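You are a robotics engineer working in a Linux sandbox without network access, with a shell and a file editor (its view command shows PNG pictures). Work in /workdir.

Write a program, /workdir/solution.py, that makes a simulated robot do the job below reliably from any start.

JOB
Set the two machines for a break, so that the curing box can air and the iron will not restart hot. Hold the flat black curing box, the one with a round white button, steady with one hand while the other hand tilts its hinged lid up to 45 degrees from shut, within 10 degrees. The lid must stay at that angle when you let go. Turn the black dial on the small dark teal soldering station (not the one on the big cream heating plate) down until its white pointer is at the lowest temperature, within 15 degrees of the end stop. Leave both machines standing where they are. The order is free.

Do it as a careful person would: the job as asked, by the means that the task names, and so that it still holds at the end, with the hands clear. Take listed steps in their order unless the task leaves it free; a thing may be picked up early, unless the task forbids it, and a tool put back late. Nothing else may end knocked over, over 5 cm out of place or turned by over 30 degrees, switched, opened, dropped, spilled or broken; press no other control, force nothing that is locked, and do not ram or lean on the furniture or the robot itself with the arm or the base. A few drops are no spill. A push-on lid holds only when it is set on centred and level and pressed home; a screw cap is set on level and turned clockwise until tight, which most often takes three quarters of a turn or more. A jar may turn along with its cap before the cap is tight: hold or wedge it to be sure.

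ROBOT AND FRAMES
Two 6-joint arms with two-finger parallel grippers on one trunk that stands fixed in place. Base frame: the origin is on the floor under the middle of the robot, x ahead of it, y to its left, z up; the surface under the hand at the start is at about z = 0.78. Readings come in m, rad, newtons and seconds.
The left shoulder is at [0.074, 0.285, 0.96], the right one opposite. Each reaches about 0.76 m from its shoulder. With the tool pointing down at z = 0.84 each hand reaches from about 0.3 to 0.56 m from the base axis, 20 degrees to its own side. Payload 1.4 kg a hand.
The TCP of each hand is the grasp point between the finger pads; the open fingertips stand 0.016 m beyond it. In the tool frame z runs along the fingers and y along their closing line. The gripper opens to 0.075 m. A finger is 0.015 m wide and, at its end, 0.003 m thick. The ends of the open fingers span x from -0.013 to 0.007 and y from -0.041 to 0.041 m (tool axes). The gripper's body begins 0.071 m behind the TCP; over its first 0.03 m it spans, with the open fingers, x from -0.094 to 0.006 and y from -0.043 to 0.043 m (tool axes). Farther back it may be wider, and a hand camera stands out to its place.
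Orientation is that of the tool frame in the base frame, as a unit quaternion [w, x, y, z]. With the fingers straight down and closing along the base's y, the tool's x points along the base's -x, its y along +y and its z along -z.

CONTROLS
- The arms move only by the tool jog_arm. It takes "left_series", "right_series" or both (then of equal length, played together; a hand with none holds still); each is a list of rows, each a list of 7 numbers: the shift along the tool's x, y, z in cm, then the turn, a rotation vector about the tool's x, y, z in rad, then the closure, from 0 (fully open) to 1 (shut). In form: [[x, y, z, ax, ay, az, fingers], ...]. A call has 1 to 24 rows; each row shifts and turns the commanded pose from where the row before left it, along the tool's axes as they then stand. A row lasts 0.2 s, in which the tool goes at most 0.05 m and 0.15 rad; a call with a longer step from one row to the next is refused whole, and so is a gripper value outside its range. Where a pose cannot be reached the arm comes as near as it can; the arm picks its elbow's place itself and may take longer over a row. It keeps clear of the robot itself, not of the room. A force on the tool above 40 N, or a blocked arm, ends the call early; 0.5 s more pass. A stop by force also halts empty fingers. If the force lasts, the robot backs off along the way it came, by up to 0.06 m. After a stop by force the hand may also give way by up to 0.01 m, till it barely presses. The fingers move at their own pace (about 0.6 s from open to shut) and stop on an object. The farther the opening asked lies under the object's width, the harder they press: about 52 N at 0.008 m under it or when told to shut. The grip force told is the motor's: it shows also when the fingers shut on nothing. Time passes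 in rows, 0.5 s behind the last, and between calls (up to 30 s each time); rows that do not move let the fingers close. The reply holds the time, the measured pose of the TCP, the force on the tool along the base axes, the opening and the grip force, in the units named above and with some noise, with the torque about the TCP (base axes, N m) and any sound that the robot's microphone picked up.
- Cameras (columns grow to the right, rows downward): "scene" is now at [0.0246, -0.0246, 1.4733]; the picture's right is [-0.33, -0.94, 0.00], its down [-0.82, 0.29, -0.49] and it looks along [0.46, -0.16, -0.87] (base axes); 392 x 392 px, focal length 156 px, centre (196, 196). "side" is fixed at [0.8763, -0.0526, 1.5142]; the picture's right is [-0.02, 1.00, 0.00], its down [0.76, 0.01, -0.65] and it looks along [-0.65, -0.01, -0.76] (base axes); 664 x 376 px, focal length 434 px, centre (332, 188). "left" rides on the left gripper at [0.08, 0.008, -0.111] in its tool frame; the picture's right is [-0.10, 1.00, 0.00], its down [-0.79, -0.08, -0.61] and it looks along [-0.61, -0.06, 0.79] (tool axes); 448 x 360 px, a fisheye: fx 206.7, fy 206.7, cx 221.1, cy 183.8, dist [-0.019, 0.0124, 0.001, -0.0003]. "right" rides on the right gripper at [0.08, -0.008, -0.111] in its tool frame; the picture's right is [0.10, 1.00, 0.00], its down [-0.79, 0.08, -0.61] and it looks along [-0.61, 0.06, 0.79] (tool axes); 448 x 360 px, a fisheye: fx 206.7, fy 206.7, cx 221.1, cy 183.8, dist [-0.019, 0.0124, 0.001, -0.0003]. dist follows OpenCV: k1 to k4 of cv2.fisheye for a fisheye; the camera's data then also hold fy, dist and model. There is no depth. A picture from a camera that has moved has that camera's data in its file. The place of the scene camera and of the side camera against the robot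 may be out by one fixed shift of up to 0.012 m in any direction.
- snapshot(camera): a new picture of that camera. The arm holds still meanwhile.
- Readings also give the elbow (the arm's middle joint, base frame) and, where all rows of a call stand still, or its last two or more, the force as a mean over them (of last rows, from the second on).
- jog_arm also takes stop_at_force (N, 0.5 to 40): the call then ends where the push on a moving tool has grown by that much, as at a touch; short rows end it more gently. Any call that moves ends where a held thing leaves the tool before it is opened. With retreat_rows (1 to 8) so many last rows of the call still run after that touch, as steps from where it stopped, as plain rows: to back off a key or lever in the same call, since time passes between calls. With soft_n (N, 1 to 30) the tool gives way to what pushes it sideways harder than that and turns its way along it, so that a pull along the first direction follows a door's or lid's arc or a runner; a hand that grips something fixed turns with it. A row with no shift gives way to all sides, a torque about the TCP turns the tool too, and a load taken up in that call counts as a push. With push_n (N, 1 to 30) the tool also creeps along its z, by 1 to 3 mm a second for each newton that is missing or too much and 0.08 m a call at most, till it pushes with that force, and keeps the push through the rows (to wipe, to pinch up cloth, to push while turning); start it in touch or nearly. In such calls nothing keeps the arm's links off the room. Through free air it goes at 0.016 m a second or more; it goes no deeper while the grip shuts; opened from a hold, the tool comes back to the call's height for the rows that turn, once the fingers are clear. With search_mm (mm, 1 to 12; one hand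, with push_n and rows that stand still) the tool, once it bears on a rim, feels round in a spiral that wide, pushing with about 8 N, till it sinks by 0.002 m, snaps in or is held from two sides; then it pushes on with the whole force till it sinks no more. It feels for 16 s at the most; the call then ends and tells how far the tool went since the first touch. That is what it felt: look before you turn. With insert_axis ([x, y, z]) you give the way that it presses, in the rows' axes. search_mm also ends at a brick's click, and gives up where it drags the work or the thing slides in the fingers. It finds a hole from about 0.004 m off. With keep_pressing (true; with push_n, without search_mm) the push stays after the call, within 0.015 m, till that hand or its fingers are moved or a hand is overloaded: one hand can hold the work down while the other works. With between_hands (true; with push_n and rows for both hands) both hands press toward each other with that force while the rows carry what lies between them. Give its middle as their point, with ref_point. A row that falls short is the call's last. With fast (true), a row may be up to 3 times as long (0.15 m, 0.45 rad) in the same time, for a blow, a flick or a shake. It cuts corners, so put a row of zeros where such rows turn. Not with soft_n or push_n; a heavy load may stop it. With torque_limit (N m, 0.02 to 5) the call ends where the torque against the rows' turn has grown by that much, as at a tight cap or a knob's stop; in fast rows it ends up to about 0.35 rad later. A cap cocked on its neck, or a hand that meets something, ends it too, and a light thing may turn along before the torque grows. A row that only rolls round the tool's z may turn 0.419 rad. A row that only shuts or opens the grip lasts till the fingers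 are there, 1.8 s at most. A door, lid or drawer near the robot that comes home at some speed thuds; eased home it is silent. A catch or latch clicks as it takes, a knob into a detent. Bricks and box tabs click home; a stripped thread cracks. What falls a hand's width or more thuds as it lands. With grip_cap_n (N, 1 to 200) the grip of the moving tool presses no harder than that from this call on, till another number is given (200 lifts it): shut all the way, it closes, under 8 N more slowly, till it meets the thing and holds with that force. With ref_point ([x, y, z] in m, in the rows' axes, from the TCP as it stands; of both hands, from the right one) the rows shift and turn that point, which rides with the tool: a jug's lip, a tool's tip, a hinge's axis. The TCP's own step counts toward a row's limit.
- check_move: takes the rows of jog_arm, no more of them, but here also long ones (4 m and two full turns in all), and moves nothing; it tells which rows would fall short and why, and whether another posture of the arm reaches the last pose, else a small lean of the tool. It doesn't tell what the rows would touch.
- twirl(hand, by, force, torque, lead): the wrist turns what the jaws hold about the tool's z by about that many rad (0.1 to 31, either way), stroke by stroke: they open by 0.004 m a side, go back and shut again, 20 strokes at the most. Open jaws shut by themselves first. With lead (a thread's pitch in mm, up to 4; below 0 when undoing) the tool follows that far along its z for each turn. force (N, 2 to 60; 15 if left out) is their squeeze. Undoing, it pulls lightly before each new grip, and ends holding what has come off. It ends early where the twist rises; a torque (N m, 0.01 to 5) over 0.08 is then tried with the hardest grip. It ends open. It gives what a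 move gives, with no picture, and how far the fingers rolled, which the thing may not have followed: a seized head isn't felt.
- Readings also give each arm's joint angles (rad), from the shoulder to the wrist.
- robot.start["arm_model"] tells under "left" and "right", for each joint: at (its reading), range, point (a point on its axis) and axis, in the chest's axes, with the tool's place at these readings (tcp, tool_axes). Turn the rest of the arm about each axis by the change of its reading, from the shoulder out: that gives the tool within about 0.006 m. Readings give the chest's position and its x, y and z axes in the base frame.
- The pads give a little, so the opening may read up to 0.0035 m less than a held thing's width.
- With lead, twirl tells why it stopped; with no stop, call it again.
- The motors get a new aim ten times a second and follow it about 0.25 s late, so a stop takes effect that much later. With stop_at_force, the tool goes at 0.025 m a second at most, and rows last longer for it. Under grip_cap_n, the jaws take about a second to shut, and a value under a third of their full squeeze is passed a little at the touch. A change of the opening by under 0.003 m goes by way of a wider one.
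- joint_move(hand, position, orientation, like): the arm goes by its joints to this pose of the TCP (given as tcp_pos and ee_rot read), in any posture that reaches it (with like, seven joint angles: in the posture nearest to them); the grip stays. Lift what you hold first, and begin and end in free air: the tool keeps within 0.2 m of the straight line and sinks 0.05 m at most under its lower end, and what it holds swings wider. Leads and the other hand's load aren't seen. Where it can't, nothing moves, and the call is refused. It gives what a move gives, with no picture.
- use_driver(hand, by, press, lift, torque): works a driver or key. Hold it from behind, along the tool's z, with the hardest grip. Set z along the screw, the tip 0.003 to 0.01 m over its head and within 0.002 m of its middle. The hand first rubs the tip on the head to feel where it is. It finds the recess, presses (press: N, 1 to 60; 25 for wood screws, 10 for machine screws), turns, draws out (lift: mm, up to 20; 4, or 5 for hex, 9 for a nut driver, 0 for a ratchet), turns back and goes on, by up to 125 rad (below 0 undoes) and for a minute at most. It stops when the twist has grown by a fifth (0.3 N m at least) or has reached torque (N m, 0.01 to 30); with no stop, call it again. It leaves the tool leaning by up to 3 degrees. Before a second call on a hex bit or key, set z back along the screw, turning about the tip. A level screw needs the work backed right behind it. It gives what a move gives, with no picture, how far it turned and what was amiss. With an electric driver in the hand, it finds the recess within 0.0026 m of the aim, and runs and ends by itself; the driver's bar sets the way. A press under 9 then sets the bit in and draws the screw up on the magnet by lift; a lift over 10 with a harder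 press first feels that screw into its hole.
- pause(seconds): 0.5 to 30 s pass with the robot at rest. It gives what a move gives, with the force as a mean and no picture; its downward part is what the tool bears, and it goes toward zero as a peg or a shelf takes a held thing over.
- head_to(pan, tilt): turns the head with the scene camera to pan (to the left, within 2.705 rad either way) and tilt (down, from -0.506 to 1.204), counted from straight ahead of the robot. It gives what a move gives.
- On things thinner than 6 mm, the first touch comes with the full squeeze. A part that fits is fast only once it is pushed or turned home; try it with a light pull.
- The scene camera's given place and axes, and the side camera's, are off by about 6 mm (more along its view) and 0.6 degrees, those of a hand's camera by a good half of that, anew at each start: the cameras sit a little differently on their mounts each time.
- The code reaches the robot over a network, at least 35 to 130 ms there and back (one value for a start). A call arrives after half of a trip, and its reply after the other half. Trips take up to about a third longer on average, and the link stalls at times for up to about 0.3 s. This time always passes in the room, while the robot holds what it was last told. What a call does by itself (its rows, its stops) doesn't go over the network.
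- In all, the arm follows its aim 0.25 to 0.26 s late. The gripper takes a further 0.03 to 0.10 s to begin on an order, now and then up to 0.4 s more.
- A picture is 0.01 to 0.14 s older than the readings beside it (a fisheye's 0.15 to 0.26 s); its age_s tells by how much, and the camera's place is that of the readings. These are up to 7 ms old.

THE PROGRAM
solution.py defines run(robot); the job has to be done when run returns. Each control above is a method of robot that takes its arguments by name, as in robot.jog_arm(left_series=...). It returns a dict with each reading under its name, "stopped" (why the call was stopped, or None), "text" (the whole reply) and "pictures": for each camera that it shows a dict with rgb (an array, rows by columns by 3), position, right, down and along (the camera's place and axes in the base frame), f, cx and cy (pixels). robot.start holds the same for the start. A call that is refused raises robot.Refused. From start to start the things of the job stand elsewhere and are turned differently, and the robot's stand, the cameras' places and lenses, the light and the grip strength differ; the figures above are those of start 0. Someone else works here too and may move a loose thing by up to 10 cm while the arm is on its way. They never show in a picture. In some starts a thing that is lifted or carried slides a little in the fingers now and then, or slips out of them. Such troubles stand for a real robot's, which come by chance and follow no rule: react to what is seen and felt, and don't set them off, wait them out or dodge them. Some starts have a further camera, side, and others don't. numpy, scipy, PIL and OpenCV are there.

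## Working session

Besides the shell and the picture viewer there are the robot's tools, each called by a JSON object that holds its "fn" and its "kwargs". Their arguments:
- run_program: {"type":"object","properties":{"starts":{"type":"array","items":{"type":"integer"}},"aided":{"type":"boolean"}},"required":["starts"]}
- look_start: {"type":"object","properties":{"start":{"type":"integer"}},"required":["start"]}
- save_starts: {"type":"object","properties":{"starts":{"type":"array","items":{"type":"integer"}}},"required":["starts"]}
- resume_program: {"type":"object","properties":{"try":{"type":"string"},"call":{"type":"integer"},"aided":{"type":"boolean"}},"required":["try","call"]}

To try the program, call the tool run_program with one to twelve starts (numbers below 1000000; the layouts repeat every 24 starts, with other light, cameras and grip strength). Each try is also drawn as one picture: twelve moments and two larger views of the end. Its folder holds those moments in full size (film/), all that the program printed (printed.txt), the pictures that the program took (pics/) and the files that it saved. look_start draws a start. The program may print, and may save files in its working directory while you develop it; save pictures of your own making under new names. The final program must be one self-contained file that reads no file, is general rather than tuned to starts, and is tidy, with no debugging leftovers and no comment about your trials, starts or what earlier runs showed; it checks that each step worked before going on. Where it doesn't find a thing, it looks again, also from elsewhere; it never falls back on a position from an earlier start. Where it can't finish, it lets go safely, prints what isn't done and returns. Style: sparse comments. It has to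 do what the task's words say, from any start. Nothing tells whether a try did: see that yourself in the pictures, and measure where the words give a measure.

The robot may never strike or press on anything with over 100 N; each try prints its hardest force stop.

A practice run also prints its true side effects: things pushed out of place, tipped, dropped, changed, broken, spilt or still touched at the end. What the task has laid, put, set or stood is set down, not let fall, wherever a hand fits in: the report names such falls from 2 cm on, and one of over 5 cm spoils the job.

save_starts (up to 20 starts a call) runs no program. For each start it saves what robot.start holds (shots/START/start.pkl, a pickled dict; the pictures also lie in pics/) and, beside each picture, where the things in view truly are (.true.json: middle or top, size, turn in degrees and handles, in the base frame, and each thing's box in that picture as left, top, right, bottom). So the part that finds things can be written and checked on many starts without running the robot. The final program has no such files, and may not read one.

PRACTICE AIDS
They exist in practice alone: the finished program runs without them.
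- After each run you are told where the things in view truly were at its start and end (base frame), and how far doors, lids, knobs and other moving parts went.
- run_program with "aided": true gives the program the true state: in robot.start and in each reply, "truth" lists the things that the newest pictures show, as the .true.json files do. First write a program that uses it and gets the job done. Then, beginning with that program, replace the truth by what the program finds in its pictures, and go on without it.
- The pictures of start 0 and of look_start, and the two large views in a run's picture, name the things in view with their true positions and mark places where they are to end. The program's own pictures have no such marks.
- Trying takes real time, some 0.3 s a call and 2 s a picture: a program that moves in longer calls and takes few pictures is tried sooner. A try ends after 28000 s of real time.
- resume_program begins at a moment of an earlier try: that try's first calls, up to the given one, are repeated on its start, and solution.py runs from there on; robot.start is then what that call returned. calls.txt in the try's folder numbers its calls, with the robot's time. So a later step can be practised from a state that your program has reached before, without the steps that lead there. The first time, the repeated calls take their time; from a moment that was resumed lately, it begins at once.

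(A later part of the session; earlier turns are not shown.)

```bash
cd /workdir && wc -l src/*.py dev/*.py && cat src/a_geom.py
```

```text
   196 src/a_geom.py
   412 src/b_vision.py
   209 src/c_rig.py
   197 src/d_plan.py
   154 src/e_job.py
    25 dev/ba.py
    51 dev/base.py
    48 dev/calib.py
    48 dev/common.py
    29 dev/diag.py
    14 dev/dial0.py
    19 dev/e1.py
    17 dev/e2.py
     2 dev/e3.py
    22 dev/err1.py
    14 dev/fan0.py
    34 dev/fing.py
    19 dev/kin0.py
    15 dev/lay.py
    22 dev/plantest.py
    47 dev/show.py
  1168 dev/sol.py
    28 dev/stiff.py
    12 dev/t1.py
   132 dev/vis0.py
    53 dev/wrap.py
  2987 total
"""Turn the soldering station's dial down, then hold the curing box and tilt its lid to 45 degrees.

The machines are found by fitting small solid models to the hand cameras' pictures. Every
approach is steered by such fits, because the arms' own readings are too far off.
"""
from collections import namedtuple
from itertools import product

import cv2
import numpy as np
from scipy.spatial.distance import cdist
from scipy.spatial.transform import Rotation

SIDE = {"left": 1, "right": -1}
OTHER = {"left": "right", "right": "left"}
X, Y, Z = np.eye(3)
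DEG = np.pi / 180
BENCH_Z = 0.78
FULL_OPEN = 0.075


class Setback(Exception):
    """A step did not work out and may be tried anew."""


def rot(v):
    return Rotation.from_rotvec(v).as_matrix()


def rotvec(R):
    return Rotation.from_matrix(R).as_rotvec()


def norm(v):
    return np.linalg.norm(v, axis=-1)


def unit(v):
    return v / np.maximum(norm(v), 1e-12)[..., None]


def wrap(a):
    return (a + np.pi) % (2 * np.pi) - np.pi


def lattice(step, nx, ny, nz):
    return step * np.mgrid[-nx:nx + 1, -ny:ny + 1, -nz:nz + 1].reshape(3, -1).T


class Pose(namedtuple("Pose", "p R")):
    def __matmul__(self, other):
        return Pose(self.out(other.p), self.R @ other.R)

    def out(self, points):
        return points @ self.R.T + self.p

    def into(self, points):
        return (points - self.p) @ self.R

    def inverse(self):
        return Pose(-self.p @ self.R, self.R.T)

    def shifted(self, by):
        return Pose(self.p + by, self.R)

    @property
    def yaw(self):
        return np.arctan2(self.R[1, 0], self.R[0, 0])


NO_CHANGE = Pose(np.zeros(3), np.eye(3))


def aim(heading, lean, roll=0.0):
    """Tool axes with the fingers leaning from straight down toward the heading."""
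    return Rotation.from_euler("ZYZ", np.stack([heading, np.pi - lean, roll], -1)).as_matrix()


def line(a, b, step=0.02, turn=0.1):
    w = rotvec(a.R.T @ b.R)
    n = max(1, int(np.ceil(max(norm(b.p - a.p) / step, norm(w) / turn))))
    return [Pose(a.p + (b.p - a.p) * f, a.R @ rot(w * f)) for f in np.arange(1, n + 1) / n]


# ---------------------------------------------------------------- the arms' build

SHOULDER_OUT, UPPER_ARM, FOREARM, WRIST_LINK = 0.02, 0.264, 0.2522, 0.074
FOREARM_KINK = 0.2402
WRIST = np.array([-0.044, 0, -0.1663])
JOINT_LOW = np.array([-2.5, -1.53, -1.0, -1.53, -1.53, -2.05])
JOINT_HIGH = np.array([2.5, 2.05, 2.8, 1.53, 1.53, 2.05])
JOINT_STIFFNESS = np.array([80, 80, 80, 10, 10, 10])
JOINT_LAG = np.array([0.004, 0.012, 0.007, 0.007, 0.006, 0.004])
TIP = 0.014 * Z

# Balls (x, y, z, radius in mm, tool axes) that fill a shut finger and the rest of the hand.
FINGER_BALLS = np.array([
    (-1, 1, 9, 6), (-3, 2, -2, 8), (-1, 3, -16, 8), (-14, 3, -16, 8), (-3, 7, -34, 10),
    (-24, 5, -34, 10), (-5, 11, -57, 14), (-35, 11, -57, 14), (-70, 11, -64, 13)]) / 1000
HAND_BALLS = np.array(
    [(x, y, -83, 16) for x in (-9, -79) for y in (-30, 0, 30)]
    + [(-44, 0, z, 33) for z in (-105, -140, -175)]
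    + [(-83, 0, -115, 16), (20, 0, -122, 11), (50, 0, -122, 12), (86, 0, -119, 22)]) / 1000


def arm_base(hand):
    return np.array([0.06, 0.3 * SIDE[hand], 0.96])


def bearing(hand, point):
    d = point - arm_base(hand)
    return np.arctan2(d[1], d[0])


def stack(poses):
    return np.vstack([pose.p for pose in poses]), np.vstack([pose.R.reshape(-1, 3, 3) for pose in poses])


def joints(hand, poses):
    """Joint angles for each tool pose, and the room left to the nearest limit (0.1 per cm of reach)."""
    p, R = stack(poses)
    w = p + R @ WRIST - arm_base(hand)
    yaw = np.arctan2(w[:, 1], w[:, 0])
    M = rot(-np.outer(yaw, Z)) @ R
    swivel = np.arcsin(np.clip(M[:, 1, 2], -1, 1))
    pitch = np.arctan2(-M[:, 2, 2], M[:, 0, 2])
    roll = np.arctan2(M[:, 1, 0], M[:, 1, 1])
    out = np.hypot(w[:, 0], w[:, 1]) - SHOULDER_OUT - WRIST_LINK * np.cos(pitch)
    up = w[:, 2] + WRIST_LINK * np.sin(pitch)
    span = np.hypot(out, up)
    bend = np.arccos(np.clip((span**2 - UPPER_ARM**2 - FOREARM**2) / (2 * UPPER_ARM * FOREARM), -1, 1))
    lift = np.arctan2(out, up) - np.arctan2(FOREARM * np.sin(bend), UPPER_ARM + FOREARM * np.cos(bend))
    q = np.c_[yaw, lift, bend, pitch - lift - bend - FOREARM_KINK + np.pi / 2, swivel, roll]
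    room = np.minimum(q - JOINT_LOW, JOINT_HIGH - q).min(1)
    return q, np.minimum(room, 10 * (UPPER_ARM + FOREARM - 0.003 - span))


def tool_pose(hand, q):
    yaw, lift, bend, flex, swivel, roll = q
    link = rot(Y * (lift + bend + flex + FOREARM_KINK - np.pi / 2))
    w = SHOULDER_OUT * X + UPPER_ARM * rot(Y * lift) @ Z + FOREARM * rot(Y * (lift + bend)) @ Z
    R = rot(Z * yaw) @ link @ rot(Z * swivel) @ rot(X * roll) @ rot(Y * np.pi / 2)
    return Pose(arm_base(hand) + rot(Z * yaw) @ (w + WRIST_LINK * link @ X) - R @ WRIST, R)


def within_reach(hand, pose):
    """The pose, turned about the fingertips as little as the arm's limits demand."""
    turns = lattice(0.03, 4, 4, 4)
    R = rot(turns[norm(turns).argsort()]) @ pose.R
    p = pose.out(TIP) - R @ TIP
    k = np.minimum(joints(hand, [Pose(p, R)])[1], 0.03).argmax()
    return Pose(p[k], R[k])


def raised(hand, pose, by):
    """The pose lifted, and drawn toward the shoulder as far as the arm's limits demand."""
    inward = -rot(Z * bearing(hand, pose.p)) @ X
    options = [Pose(pose.p + by * Z + back * inward, rot(lean * np.cross(Z, inward)) @ pose.R)
               for lean in (0, 0.15, 0.3, 0.5) for back in np.linspace(0, by, 5)]
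    room = joints(hand, options)[1]
    return options[np.minimum(room, 0.04).argmax()] if by else pose


def pressing(hand, pose, force):
    """The command under which the soft joints push with a force while the tool stays at the pose."""
    q = joints(hand, [pose])[0][0]
    levers = np.array([tool_pose(hand, q + d).out(TIP) - pose.out(TIP) for d in 1e-4 * np.eye(6)]) / 1e-4
    return tool_pose(hand, np.clip(q + levers @ force / JOINT_STIFFNESS, JOINT_LOW + 0.01, JOINT_HIGH - 0.01))


def arm_balls(hand, poses, width):
    """Centres (pose, ball, xyz) and radii of balls filling hand and forearm, fingertips first."""
    p, R = stack(poses)
    q, _ = joints(hand, poses)
    finger = FINGER_BALLS + [0, width / 2, 0, 0]
    balls = np.vstack([np.stack([finger, finger * [1, -1, 1, 1]], 1).reshape(-1, 4), HAND_BALLS])
    ahead = np.c_[np.cos(q[:, 0]), np.sin(q[:, 0]), 0 * q[:, 0]]

    def slope(angle):
        return ahead * np.sin(angle)[:, None] + np.outer(np.cos(angle), Z)

    tilt = q[:, 1:4].sum(1) + FOREARM_KINK
    wrist, link, back = p + R @ WRIST, slope(tilt), slope(tilt - np.pi / 2)
    knuckle = wrist - WRIST_LINK * link
    arm = [wrist + 0.052 * back, wrist + 0.045 * back - 0.04 * link]
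    arm += [knuckle - d * slope(q[:, 1] + q[:, 2]) for d in (0, 0.06, 0.12, 0.18, 0.25)]
    centres = np.concatenate([p[:, None] + balls[:, :3] @ R.transpose(0, 2, 1), np.stack(arm, 1)], 1)
    return centres, np.r_[balls[:, 3], 0.04, 0.035, 0.05, 0.04, 0.04, 0.04, 0.05]


def arms_gap(a, b):
    """Least gap between two sets of balls, over all their poses."""
    radii = [np.tile(r, len(c)) for c, r in (a, b)]
    return (cdist(a[0].reshape(-1, 3), b[0].reshape(-1, 3)) - radii[0][:, None] - radii[1]).min()
```

```bash
cd /workdir && cat src/b_vision.py
```

```text
# ---------------------------------------------------------------- models of the machines

def tone(rgb):
    return np.log(np.asarray(rgb, np.float32) + 12)


class Solid:
    """An upright block, disc or hollow between two corners (mm); with no side colour, a print."""

    def __init__(self, lo, hi, top, side=None, disc=False, moving=False, hollow=False):
        self.lo, self.hi = np.array(lo) / 1000, np.array(hi) / 1000
        self.mid, self.half = (self.lo + self.hi) / 2, (self.hi - self.lo) / 2
        self.top, self.side = tone(top), tone(side or top)
        self.flat, self.disc, self.moving, self.hollow = side is None, disc, moving, hollow

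    def outline(self):
        """Points along the edges, each with its edge's direction."""
        levels = (1,) if self.flat else (1, -1)
        if self.disc:
            turns = np.linspace(0, 2 * np.pi, 24 if self.half[0] > 0.006 else 10, endpoint=False)
            found = [((np.cos(a), np.sin(a), z), (-np.sin(a), np.cos(a), 0)) for a in turns for z in levels]
        else:
            found = []
            for k in range(2 if self.flat else 3):
                n = max(1, round(self.half[k] / 0.002))
                for f, a, b in product((2 * np.arange(n) + 1) / n - 1, (1, -1), levels):
                    found.append((np.insert([float(a), b], k, f), np.eye(3)[k]))
        found = np.array(found)
        return self.mid + found[:, 0] * self.half, found[:, 1]

    def hit(self, origin, rays):
        """How far each ray goes till it meets this solid and till it ends, and the colour there."""
        rays = np.where(np.abs(rays) < 1e-9, 1e-9, rays)
        a, b = (self.lo - origin) / rays, (self.hi - origin) / rays
        near, leave = np.minimum(a, b), np.maximum(a, b).min(1)
        wall = near[:, :2].max(1)
        if self.disc:
            c, run = (origin - self.mid)[:2], (rays[:, :2]**2).sum(1)
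            along = rays[:, :2] @ c
            square = along**2 - run * (c @ c - self.half[0]**2)
            root = np.sqrt(np.maximum(square, 0))
            wall = np.where(square > 0, (-along - root) / run, np.inf)
            leave = np.minimum(leave, (root - along) / run)
        depth = np.maximum(wall, near[:, 2])
        depth = np.where((depth < leave) & (depth > 0), depth, np.inf)
        on_top = a[:, 2] <= leave if self.hollow else near[:, 2] > wall
        return depth, leave if self.hollow else depth, np.where(on_top[:, None], self.top, self.side)

    def distance(self, points):
        d = np.abs(points - self.mid) - self.half
        if self.disc:
            d = np.stack([norm((points - self.mid)[..., :2]) - self.half[0], d[..., 2]], -1)
        return norm(np.maximum(d, 0)) + np.minimum(d.max(-1), 0)


class Model:
    """A machine in its own frame: x to the right of its front, y to its back, z up.

    The origin lies `height` over the bench. Moving solids turn about `axis` through `pivot`.
    The second solid is the `mark`, a white or red spot from which a search begins.
    """

    def __init__(self, name, height, mark, solids, pivot=(0, 0, 0), axis=Z):
        self.name, self.z, self.mark, self.solids = name, BENCH_Z + height / 1000, mark, solids
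        self.pivot, self.axis = np.array(pivot) / 1000, axis
        points, tangents = zip(*(s.outline() for s in solids))
        self.points, self.tangents = np.vstack(points), np.vstack(tangents)
        self.part = np.repeat(np.arange(len(solids)), [len(p) for p in points])
        self.moving = np.array([s.moving for s in solids])[self.part]

    def joint(self, angle):
        R = rot(self.axis * angle)
        return Pose(self.pivot - R @ self.pivot, R)

    def shape(self, angle, slide=0.0):
        points = self.points + slide * self.tangents
        return np.where(self.moving[:, None], self.joint(angle).out(points), points)

    def cast(self, origin, rays, angle):
        joint = self.joint(angle)
        depth, colour = np.full(len(rays), np.inf), np.tile(tone(BENCH), (len(rays), 1))
        for s in self.solids:
            meet, end, shade = s.hit(joint.into(origin), rays @ joint.R) if s.moving else s.hit(origin, rays)
            first = meet < depth + 1e-6
            depth[first], colour[first] = end[first], shade[first]
        return depth, colour

    def edges(self, view, pose, angle):
        """The outline points that should show, their normals in the picture and their colour steps."""
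        points, eye = self.shape(angle), pose.into(view.pos)
        uv = view.project(pose.out(points))
        normal = across(unit(view.project(pose.out(self.shape(angle, 1e-4))) - uv))
        depth, colour = self.cast(eye, view.rays(np.vstack([uv + normal / 2, uv - normal / 2])) @ pose.R, angle)
        step = np.subtract(*np.split(colour, 2))
        free = np.minimum(np.maximum(*np.split(depth, 2)), sample(view.free, uv))
        keep = np.flatnonzero((free > norm(points - eye) - 0.003) & (norm(step) > 0.15))
        return keep, normal[keep], step[keep]


BENCH, WHITE, PRINT = (62, 57, 57), (215, 215, 215), (110, 110, 110)
BLACK = (30, 30, 30), (16, 16, 16)
GREY = (45, 45, 47), (22, 22, 23)
RED = (175, 55, 55), (130, 35, 35)
TEAL, TEAL_PRINT = ((68, 92, 92), (48, 66, 66)), (150, 160, 160)

BOX = Model("curing box", 33, "white", [
    Solid((-79, -46, -30), (79, 46, 0), *BLACK),
    Solid((56.1, -25.7, 0), (70.9, -10.9, 3.5), WHITE, WHITE, disc=True),
    Solid((-80, -46, 0), (43, 46, 9), *BLACK, moving=True),
    Solid((-38, -61, 3), (2, -46, 7), *BLACK, moving=True),
    Solid((-46.3, 7.5, 9), (10.3, 12.5, 9.1), PRINT, moving=True),
    Solid((51, 31.3, 0), (75.7, 36.3, 0.1), PRINT),
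    Solid((61.5, 10, 0), (65.5, 14, 1), (80, 65, 120), disc=True),
    Solid((-76, -43, -25), (38, 43, 0), (75, 75, 75), BLACK[1], hollow=True),
], pivot=(0, 47, 5), axis=-X)
BODY, BUTTON, LID, TAB = BOX.solids[:4]

# The origin is the dial's foot; at angle 0 the pointer is at the lowest temperature.
STATION = Model("soldering station", 48, "red", [
    Solid((-36.6, -35.3, -45), (71.7, 47.4, 0), *TEAL),
    Solid((46.1, -18.7, 0), (59.2, 1.9, 5.2), *RED),
    Solid((-11.2, -11.2, 11), (11.2, 11.2, 17.8), (38, 38, 38), (22, 22, 22), disc=True),
    Solid((-5.6, -5.6, 0), (5.6, 5.6, 11), *BLACK, disc=True),
    Solid((-23.5, -12.2, 0), (-14.5, -8.2, 0.1), TEAL_PRINT),
    Solid((15, -12.2, 0), (24, -8.2, 0.1), TEAL_PRINT),
    Solid((-4.2, 18.4, 0), (5.2, 22.4, 0.1), TEAL_PRINT),
    Solid((-15.3, 35.8, 0), (23.3, 40.4, 0.1), TEAL_PRINT),
    Solid((38.5, 31, 0), (66.5, 34.2, 0.1), TEAL_PRINT),
], axis=-Z)
DIAL = STATION.solids[2]
LOWEST_MARK = 210 * DEG

FAN = Model("fume fan", 11, "red", [
    Solid((-60, -42.5, -11), (60, 42.5, 0), *GREY),
    Solid((29, -33, 0), (42.5, -11, 7), *RED),
    Solid((-55, 3, 0), (55, 38.5, 113), *GREY),
])


class Thing(namedtuple("Thing", "model pose angle support")):
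    def gaps(self, balls, solids=None):
        """Distance of each ball from this machine."""
        local = self.pose.into(balls[0])
        turned = self.model.joint(self.angle).into(local)
        return np.min([s.distance(turned if s.moving else local)
                       for s in solids or self.model.solids if not (s.flat or s.hollow)], 0) - balls[1]


# ---------------------------------------------------------------- seeing

# A hand camera's place, and the outline of an open finger as that camera sees it (tool axes).
CAMERA = np.array([0.08, 0, -0.111])
FINGER_OUTLINE = np.array([
    (-32, 37.5, -27), (-15, 37.5, -5), (-1, 37.5, 12.5), (7, 37.5, 13), (7, 39.5, 13), (7, 44, -13), (7, 61, -52),
    (7, 61.5, -61)]) / 1000


def across(direction):
    return direction[..., ::-1] * [1, -1]


def sample(image, uv):
    grid = uv.reshape(len(uv), -1, 2).astype(np.float32)
    return cv2.remap(image, grid, None, cv2.INTER_LINEAR).reshape(uv.shape[:-1] + image.shape[2:])


class View:
    """A fisheye picture from a hand; `free` tells for each pixel how far nothing known is in the way."""

    def __init__(self, picture, fix=NO_CHANGE):
        self.pos = fix.out(np.array(picture["position"], float))
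        self.axes = np.array([picture[k] for k in ("right", "down", "along")], float) @ fix.R.T
        self.f, self.dist = picture["f"], picture["dist"]
        self.centre = np.array([picture["cx"], picture["cy"]]) - 0.5
        self.image = tone(cv2.GaussianBlur(np.asarray(picture["rgb"], np.float32), (0, 0), 0.6))
        self.free = np.zeros(self.image.shape[:2], np.float32)
        cv2.circle(self.free, np.int32(self.centre), int(1.04 * self.f), 1, -1)
        self.free[:3] = self.free[-3:] = 0

    def bend(self, angle):
        return angle * np.polyval([*self.dist[::-1], 1], angle**2)

    def project(self, points):
        q = (points - self.pos) @ self.axes.T
        r = np.maximum(np.hypot(q[..., 0], q[..., 1]), 1e-9)
        angle = np.minimum(np.arctan2(r, q[..., 2]), 1.9)
        return self.centre + q[..., :2] * (self.f * self.bend(angle) / r)[..., None]

    def rays(self, uv):
        d, angles = (uv - self.centre) / self.f, np.linspace(0, 1.9, 200)
        angle = np.interp(norm(d), self.bend(angles), angles)[..., None]
        return np.concatenate([unit(d) * np.sin(angle), np.cos(angle)], -1) @ self.axes

    def hide_own_hand(self, tool, width):
        finger = np.vstack([FINGER_OUTLINE, (-0.09, 0.062, -0.07), (-0.09, 0.037, -0.06)])
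        finger = finger - Y * (FULL_OPEN - width) / 2
        body = np.array(list(product((-0.094, 0.007), (-0.05, 0, 0.05), (-0.064, -0.14))))
        for hull in finger, finger * [1, -1, 1], body:
            outline = cv2.convexHull(np.int32(self.project(tool.out(hull))))
            cv2.fillConvexPoly(self.free, outline, 0)
            cv2.polylines(self.free, [outline], True, 0, 5)

    def hide_balls(self, balls):
        for centre, radius in zip(balls[0][0], balls[1]):
            far, shadow = norm(centre - self.pos), np.ones_like(self.free)
            cv2.circle(shadow, np.int32(self.project(centre)), int(self.f * np.arcsin(min(1, radius / far))), far, -1)
            self.free = np.minimum(self.free, shadow)

    def hide_thing(self, thing):
        high, wide = self.free.shape
        rays = self.rays(np.mgrid[0.5:wide:2, 0.5:high:2].T) @ thing.pose.R
        depth, _ = thing.model.cast(thing.pose.into(self.pos), rays.reshape(-1, 3), thing.angle)
        depth = cv2.erode(np.minimum(depth, 1).astype(np.float32).reshape(rays.shape[:2]), None)
        self.free = np.minimum(self.free, cv2.resize(depth, (wide, high)))


def step_gauge(step):
    """Weights that turn a measured colour step into about 1 where it is clear and as expected."""
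    return unit(step) / (0.08 + 0.25 * norm(step))[:, None]


def nearest_edges(view, uv, normal, step, reach):
    """Offset along each normal to the best matching edge in the picture, and how clear that is."""
    s = np.arange(-reach - 1.5, reach + 1.6, 0.5)
    path = uv[:, None] + s[:, None] * normal[:, None]
    profile = sum(sample(view.image, path + k * across(normal)[:, None]) for k in (-1, 0, 1)) / 3
    rise = np.einsum("nsc,nc->ns", profile[:, 4:] - profile[:, :-4], step_gauge(step))
    s, before, here, after = s[3:-3], rise[:, :-2], rise[:, 1:-1], rise[:, 2:]
    peak = (here >= before) & (here > after) & (here > 0.2)
    merit = peak * np.minimum(here, 1.3) * np.exp(-0.8 * (s / reach)**2)
    best = np.arange(len(uv)), merit.argmax(1)
    before, here, after = before[best], here[best], after[best]
    fine = np.clip(0.25 * (after - before) / np.maximum(2 * here - before - after, 1e-6), -0.25, 0.25)
    return s[best[1]] + fine, peak[best] * np.minimum(here, 1)


def fit(view, model, pose, angle, play=1e-4, reaches=(5, 4, 3, 2, 2)):
    """Draw the model's outline onto the picture's edges; `play` is the doubt in its joint's angle."""
    far = norm(pose.p - view.pos)
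    stiffness = 1 / np.array([0.05, 0.05, 1, 0.1, 0.1, 0.008 + 0.04 * far, play])**2
    first_angle = angle
    for reach in reaches:
        keep, normal, step = model.edges(view, pose, angle)
        if len(keep) < 50:
            return Thing(model, pose, angle, 0.0)
        local = model.shape(angle)[keep]
        points = pose.out(local)
        uv = view.project(points)
        offset, clear = nearest_edges(view, uv, normal, step, reach)
        slide = np.stack([((view.project(points + 1e-5 * d) - uv) * normal).sum(1) / 1e-5 for d in (X, Y, Z)], 1)
        swing = np.cross(model.axis, local - model.pivot) @ pose.R.T * model.moving[keep, None]
        J = np.c_[np.cross(points - pose.p, slide), slide, (slide * swing).sum(1)]
        pull = np.r_[np.cross(pose.R[:, 2], Z), 0, 0, model.z - pose.p[2], first_angle - angle]
        x = np.zeros(7)
        for scale in reach * np.array([1, 0.6, 0.4, 0.3]):
            weight = 0.3 * clear / (1 + ((offset - J @ x) / scale)**2)**2 / max(1, scale)**2
            x = np.linalg.solve(J.T * weight @ J + np.diag(stiffness), J.T * weight @ offset + stiffness * pull)
        pose, angle = Pose(pose.p + x[3:6], rot(x[:3]) @ pose.R), angle + x[6]
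    agreed = clear * np.exp(-((offset - J @ x) / 1.2)**2)
    share = np.bincount(model.part[keep])[model.part[keep]]**-0.5
    unlikely = max(0, (stiffness * pull**2)[:6].sum() - 8) / 100
    return Thing(model, pose, angle, np.average(agreed, weights=share) - unlikely)


def search(view, model, guesses, play=1e-4, tries=5):
    """Best fit from guesses (pose, angle, shifts), which are first ranked by a blurred edge score."""
    soft, ranked = cv2.GaussianBlur(view.image, (0, 0), 1.2), []
    for pose, angle, shifts in guesses:
        keep, normal, step = model.edges(view, pose, angle)
        if len(keep) < 50:
            continue
        uv = view.project(pose.out(model.shape(angle)[keep]) + shifts[:, None])
        rise = sample(soft, uv + 2.5 * normal) - sample(soft, uv - 2.5 * normal)
        score = (np.clip((rise * step_gauge(step)).sum(-1), -0.5, 1) * (sample(view.free, uv) > 0)).mean(1)
        for _ in range(1 + 2 * (len(shifts) > 100)):
            k = score.argmax()
            ranked.append((score[k], pose.shifted(shifts[k]), angle))
            score[norm(shifts - shifts[k]) < 0.008] = -1
    ranked.sort(key=lambda r: -r[0])
    fits = [fit(view, model, pose, angle, play) for _, pose, angle in ranked[:tries]]
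    if not fits:
        return None
    best = max(fits, key=lambda f: f.support)
    fits += [fit(view, model, best.pose, best.angle, play, reaches) for reaches in ((12, 8, 5, 3, 2, 2), (3, 2, 2))]
    return max(fits, key=lambda f: f.support)


def track(view, thing, play=1e-4):
    """Fit a machine near where it is expected."""
    step = 0.022 * max(0.15, norm(thing.pose.p - view.pos))
    shifts = lattice(step, 5, 5, 2) * [1, 1, 1.6] @ np.linalg.svd([thing.pose.p - view.pos])[2][::-1]
    angles = [thing.angle] if play < 0.01 else np.unique(np.maximum(0, thing.angle + np.arange(-play, play, 0.09)))
    guesses = [(Pose(thing.pose.p, rot(Z * turn) @ thing.pose.R), angle, shifts)
               for turn in ((-0.06, 0, 0.06) if len(angles) == 1 else (0,)) for angle in angles]
    fits = [search(view, thing.model, guesses, play), fit(view, thing.model, thing.pose, thing.angle, play)]
    return max(filter(None, fits), key=lambda f: f.support)


def marks(view, model):
    """Places of the spots in the picture that look most like the model's mark."""
    spot, image = model.solids[1], view.image
    if model.mark == "red":
        signal, levels = image[..., 0] - image[..., 1:].mean(2), (0.3, 0.5, 0.7)
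    else:
        signal, levels = image.min(2), tone([70, 110, 160])
    found = []
    for level in levels:
        count, labels, stats, centres = cv2.connectedComponentsWithStats(np.uint8((signal > level) & (view.free > 0)))
        for k in range(1, count):
            left, top, wide, high, area = stats[k]
            ray = view.rays(centres[k])
            if area < 4 or ray[2] > -0.25:
                continue
            far = (model.z + spot.hi[2] - view.pos[2]) / ray[2]
            size = 2 * np.sqrt(spot.half[0] * spot.half[1]) * view.f / far
            if not (0.3 < area / (size**2 * (0.2 - 0.7 * ray[2])) < 3 and max(wide, high) < 2.4 * size):
                continue
            pad = int(0.4 * size) + 2
            window = np.s_[max(0, top - pad):top + high + pad, max(0, left - pad):left + wide + pad]
            inside = labels[window] == k
            rim = np.percentile(signal[window][~inside], 60)
            found.append((signal[window][inside].max() - rim, view.pos + far * ray))
    places = []
    for contrast, place in sorted(found, key=lambda f: -f[0]):
        if contrast > 0.35 and all(norm(place - p) > 0.012 for p in places):
            places.append(place)
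    return places[:6]


def detect(view, model, angle=0.0):
    """Fit a machine wherever it is in the picture."""
    fits = []
    for place in marks(view, model):
        shifts = np.outer(np.linspace(-0.16, 0.16, 9), place - view.pos)
        turns = rot(np.outer(np.arange(0, 360, 6) * DEG, Z))
        guesses = [(Pose(place - R @ model.solids[1].mid, R), angle, shifts) for R in turns]
        fits.append(search(view, model, guesses, tries=3))
    return max(filter(None, fits), key=lambda f: f.support, default=None)


def levelled(view, thing, anchor):
    """The machine set level on the bench, taking the anchor's misfit in height as the camera's pitch."""
    sight = anchor.pose.p - view.pos
    drop = view.pos[2] - (anchor.model.z + anchor.pose.p[2]) / 2
    run = norm(sight[:2])
    stretch = np.sqrt(max(sight @ sight - drop**2, 0)) / run if run > drop / 2 else 1
    place = np.r_[thing.pose.p[:2] + (stretch - 1) * sight[:2], thing.model.z]
    return thing._replace(pose=Pose(place, rot(Z * thing.pose.yaw)))


def read_lid(view, box):
    """The box fitted anew, with no assumption about its lid."""
    fits = [fit(view, BOX, box.pose, angle, 0.1, (3, 2, 2)) for angle in np.arange(0, 1.6, 0.06)]
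    return max(fits, key=lambda f: f.support)


def read_dial(view, station):
    """Angle of the white pointer above the lowest temperature, or None if it doesn't show."""
    face = lattice(0.0003, 35, 35, 0)
    face = face[norm(face) < 0.0105]
    uv = view.project(station.pose.out(face + Z * DIAL.hi[2]))
    light = np.exp(sample(view.image.mean(2), uv))
    light = light / np.median(light) - 1
    peak = (light * (norm(face) < 0.008)).argmax()
    if np.mean(sample(view.free, uv) > 0) < 0.9 or light[peak] < 0.5:
        return None
    weight = np.maximum(light - 0.35 * light[peak], 0) * (unit(face) @ unit(face[peak]) > 0.7)
    middle = np.average(face, 0, weight)
    length = np.linalg.eigh(np.cov(face.T, aweights=weight))[1][:, 2]
    agreement = length @ unit(middle)
    if abs(agreement) < 0.9:
        return None
    pointer = unit(middle) + 2 * np.sign(agreement) * length
    return (LOWEST_MARK - np.arctan2(pointer[1], pointer[0]) + 1) % (2 * np.pi) - 1


def finger_edges(view, tool, width, mount=NO_CHANGE):
    """Points on the fingers' outline (tool axes), their places in the picture and their normals there."""
    outline = (FINGER_OUTLINE if width > 0.02 else FINGER_OUTLINE[3:]) - Y * (FULL_OPEN - width) / 2
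    pairs = [(a + (b - a) * f, b - a) for side in (outline, outline * [1, -1, 1])
             for a, b in zip(side, side[1:]) for f in np.linspace(0.1, 0.9, 5)]
    points, tangents = np.array(pairs).transpose(1, 0, 2)
    uv, onward = (view.project(tool.out(mount.into(p))) for p in (points, points + 0.01 * tangents))
    return points, uv, across(unit(onward - uv))


def camera_mount(shots):
    """How a hand's camera is displaced (tool axes), from its fingers in (view, tool, width) shots."""
    def mount(x):
        return Pose(x[:3] + CAMERA - rot(x[3:]) @ CAMERA, rot(x[3:]))

    shifts = lattice(0.0013, 9, 7, 10)
    score = -200 * norm(shifts)**2
    for view, tool, width in shots:
        points, _, normal = finger_edges(view, tool, width)
        uv = view.project(tool.out(points - shifts[:, None]))
        score += np.tanh(norm(sample(view.image, uv + 1.5 * normal) - sample(view.image, uv - 1.5 * normal))).mean(1)
    x, doubt = np.r_[shifts[score.argmax()], 0, 0, 0], np.repeat([0.005, 0.008], 3)
    for reach in 4, 3, 2, 2:
        rows, misses = [np.diag(1 / doubt)], [-x / doubt]
        for view, *hand in shots:
            _, uv, normal = finger_edges(view, *hand, mount(x))
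            step = sample(view.image, uv + reach * normal) - sample(view.image, uv - reach * normal)
            offset, clear = nearest_edges(view, uv, normal, step, reach)
            weight = clear * np.minimum(norm(step), 1) / (1 + (2 * offset / reach)**2)
            slopes = [((finger_edges(view, *hand, mount(x + d))[1] - uv) * normal).sum(1) for d in 1e-5 * np.eye(6)]
            rows.append((weight * slopes).T / 1e-5)
            misses.append(weight * offset)
        x += np.linalg.lstsq(np.vstack(rows), np.hstack(misses), rcond=None)[0]
    return mount(x)
```

```bash
cd /workdir && cat src/c_rig.py
```

```text
# ---------------------------------------------------------------- the robot

SURE, LIKELY = 0.48, 0.36


class Rig:
    """The robot, the poses it was last told to take, and the machines as last seen.

    `slip` takes a hand's readings to where that hand is among the machines, and `way_out`
    holds the poses by which each hand that is at work gets back into free air.
    """

    def __init__(self, robot):
        self.robot, self.readings = robot, robot.start
        self.told = {hand: self.tool(hand) for hand in SIDE}
        self.width = dict.fromkeys(SIDE, FULL_OPEN)
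        self.mount = dict.fromkeys(SIDE, np.zeros(3))
        self.slip = dict.fromkeys(SIDE, NO_CHANGE)
        self.things, self.way_out = {}, {}
        self.lid_angle, self.setbacks = 0.0, 0

    def tool(self, hand):
        turn = Rotation.from_quat(np.roll(self.readings[hand + "_ee_rot"], -1))
        return Pose(np.array(self.readings[hand + "_tcp_pos"]), turn.as_matrix())

    def opening(self, hand):
        return self.readings[hand + "_grip_width"]

    def balls(self, hand, poses=None):
        centres, radii = arm_balls(hand, poses or [self.tool(hand)], self.width[hand])
        return self.slip[hand].out(centres), radii

    def gaps(self, hand, path):
        """The arm's least distances on a path from each machine, the bench's clutter and the other arm."""
        balls = self.balls(hand, path)
        bench = (balls[0][..., 2] - balls[1]).min() - BENCH_Z - 0.02
        other = arms_gap(balls, self.balls(OTHER[hand])) - 0.01
        return np.array([thing.gaps(balls).min() for thing in self.things.values()] + [bench, other])

    def play(self, paths, **options):
        """Take each hand in `paths` through its poses, one a row."""
        count = max(map(len, paths.values()))
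        for hand, path in paths.items():
            if joints(hand, path)[1].min() < min(0, joints(hand, [self.told[hand]])[1][0]) - 0.015:
                raise Setback(f"the {hand} hand cannot reach that far")
        for first in range(0, count, 24):
            series, ends = {}, {}
            for hand, path in paths.items():
                rows, at = [], self.told[hand]
                for k in range(first, min(count, first + 24)):
                    to = path[min(k, len(path) - 1)]
                    step, at = at.inverse() @ to, to
                    rows.append(np.r_[100 * step.p, rotvec(step.R), 1 - self.width[hand] / FULL_OPEN].tolist())
                series[hand + "_series"], ends[hand] = rows, at
            try:
                self.readings = self.robot.jog_arm(**series, **options)
            except self.robot.Refused as refusal:
                raise Setback(f"a move was refused ({refusal})") from None
            trouble = self.readings["stopped"] or next((k for k in self.readings if "out of reach" in k), None)
            if trouble:
                self.told.update({hand: self.tool(hand) for hand in paths})
                raise Setback(f"a move ended early ({trouble})")
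            self.told.update(ends)

    def move(self, hand, pose, step=0.02):
        self.play({hand: line(self.told[hand], within_reach(hand, pose), step)})

    def settle(self, hand, pose, within=0.002, most=0.028):
        """Move until the reading, which trails the command by up to `most`, is at the pose."""
        for _ in range(6):
            lead = self.told[hand].out(TIP) - self.tool(hand).out(TIP)
            if norm(lead) > most:
                raise Setback(f"something holds the {hand} hand back")
            self.move(hand, pose.shifted(lead), 0.01)
            if norm(pose.out(TIP) - self.tool(hand).out(TIP)) < within:
                break

    def grip(self, hand, width, **options):
        self.width[hand] = width
        self.play({hand: [self.told[hand]]}, **options)

    def travel(self, hand, goal):
        """Go through free air, by way of higher poses if the direct way is tight."""
        start, ways = self.told[hand], []
        wanted = np.minimum(0.035, self.gaps(hand, [start, goal]) - 0.003)
        for up, down in sorted(product((0, 0.05, 0.12), repeat=2), key=sum):
            a, b = raised(hand, start, up), raised(hand, goal, down)
            path = line(start, a, 0.03) * (up > 0) + sweep(hand, a, b) + line(b, goal) * (down > 0)
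            ways.append(((wanted - self.gaps(hand, path)).max(), path))
            if ways[-1][0] <= 0:
                break
        _, path = min(ways, key=lambda w: w[0])
        if np.any(self.gaps(hand, path) < np.minimum(wanted, 0.012)):
            raise Setback(f"no free way for the {hand} hand")
        self.play({hand: path})
        self.slip[hand] = NO_CHANGE

    def withdraw(self):
        """Let go and back out, the hand that came last first."""
        for hand in reversed(list(self.way_out)):
            if self.width[hand] == 0 and self.opening(hand) > 0.005:
                self.grip(hand, min(FULL_OPEN, self.opening(hand) + 0.027))
            for pose in self.way_out.pop(hand):
                self.move(hand, pose)

    def view(self, hand):
        self.readings = self.robot.pause(seconds=0.5)
        tool, (centres, radii) = self.tool(hand), self.balls(OTHER[hand])
        view = View(self.robot.snapshot(camera=hand)["pictures"][hand], tool.R @ self.mount[hand])
        view.hide_own_hand(tool, self.opening(hand))
        view.hide_balls((self.slip[hand].into(centres), radii))
        return view

    def sight(self, hand, thing, play=1e-4):
        """A new view, and the machine in it in terms of this hand's readings."""
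        view = self.view(hand)
        seen = track(view, thing, play)
        if seen.support < SURE:
            seen = max(seen, detect(view, thing.model, thing.angle) or seen, key=lambda f: f.support)
        if seen.support < LIKELY:
            raise Setback(f"lost sight of the {thing.model.name}")
        if norm(seen.pose.p - thing.pose.p) > 0.045 or abs(wrap(seen.pose.yaw - thing.pose.yaw)) > 0.2:
            raise Setback(f"the {thing.model.name} has been moved")
        self.slip[hand] = self.things[thing.model].pose @ seen.pose.inverse()
        return view, seen


def sweep(hand, start, goal):
    """The way between two poses on which all joints turn evenly."""
    (a, b), _ = joints(hand, [start, goal])
    coarse = [tool_pose(hand, q) for q in np.linspace(a, b, 9)]
    rows = max(max(norm(v.p - u.p) / 0.035, norm(rotvec(u.R.T @ v.R)) / 0.13) for u, v in zip(coarse, coarse[1:]))
    path = [tool_pose(hand, q) for q in np.linspace(a, b, int(8 * rows) + 2)[1:-1]] + [goal]
    return [pose for u, v in zip([start] + path, path) for pose in line(u, v, 0.045, 0.145)]


# ---------------------------------------------------------------- looking around

# Heading (toward the hand's own side), lean and distance from the shoulder.
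LOOKOUTS = [(-0.4, 0.45, 0.36), (-0.55, 0.55, 0.47), (-0.1, 0.5, 0.43), (-0.85, 0.35, 0.38), (0.45, 0.45, 0.36)]
PARKED, FACING_WALL = (-0.15, 0.45, 0.3), (-0.4, 1.0, 0.36)


def lookout(hand, heading, lean, out):
    place = arm_base(hand) + rot(Z * heading * SIDE[hand]) @ X * out + 0.07 * Z
    return within_reach(hand, Pose(place, aim(heading * SIDE[hand], lean)))


def park(rig, hands=SIDE):
    for hand in sorted(hands, key=lambda h: rig.told[h].p[0]):
        if norm(rig.told[hand].p - lookout(hand, *PARKED).p) > 0.01:
            rig.travel(hand, lookout(hand, *PARKED))


def note_machines(rig, views):
    for model, angles in (BOX, {0.0, rig.lid_angle}), (STATION, {0.0}), (FAN, {0.0}):
        fits = [(view, detect(view, model, angle)) for view in views for angle in angles]
        fits = [levelled(view, seen, seen) for view, seen in fits if seen and seen.support > SURE]
        if fits:
            rig.things[model] = max(fits, key=lambda f: f.support)


def wake_up(rig):
    """Lift the hands, find how their cameras sit, and take a first look at the bench."""
    rig.play({hand: line(at, raised(hand, at, max(0, 1.0 - at.p[2])), 0.03) for hand, at in rig.told.items()})
    shots = {hand: [] for hand in SIDE}
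    for place in FACING_WALL, LOOKOUTS[0]:
        rig.play({hand: sweep(hand, rig.told[hand], lookout(hand, *place)) for hand in SIDE})
        for hand in SIDE:
            shots[hand].append((rig.view(hand), rig.tool(hand)))
    rig.mount = {hand: mount_error(shots[hand]) for hand in SIDE}
    note_machines(rig, [shots[hand][-1][0] for hand in SIDE])


def find(rig, model):
    """Look from one place after another until the machine shows."""
    for place in np.roll(LOOKOUTS, -rig.setbacks, 0):
        if model in rig.things:
            break
        views = []
        for hand in SIDE:
            park(rig, [OTHER[hand]])
            rig.width[hand] = FULL_OPEN
            rig.travel(hand, lookout(hand, *place))
            views.append(rig.view(hand))
        note_machines(rig, views)
    if model not in rig.things:
        raise Setback(f"the {model.name} is nowhere to be seen")
    return rig.things[model]


def inspect(rig, thing, hands, height, play=1e-4):
    """Look at a machine from near by, and note anew where it and its neighbours stand."""
    poses = ((hand, inspection_pose(rig, hand, thing.pose.p, height)) for hand in hands)
    hand, pose = next((found for found in poses if found[1]), (None, None))
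    if not pose:
        raise Setback(f"the {thing.model.name} is out of reach")
    park(rig, [OTHER[hand]])
    rig.width[hand] = FULL_OPEN
    rig.travel(hand, pose)
    view, seen = rig.sight(hand, thing, play)
    for model, other in rig.things.items():
        expected = other._replace(pose=rig.slip[hand].inverse() @ other.pose)
        found = seen if model is thing.model else track(view, expected)
        rig.things[model] = levelled(view, found if found.support > SURE else expected, seen)
    rig.slip[hand] = rig.things[thing.model].pose @ seen.pose.inverse()
    return hand, view, seen
```

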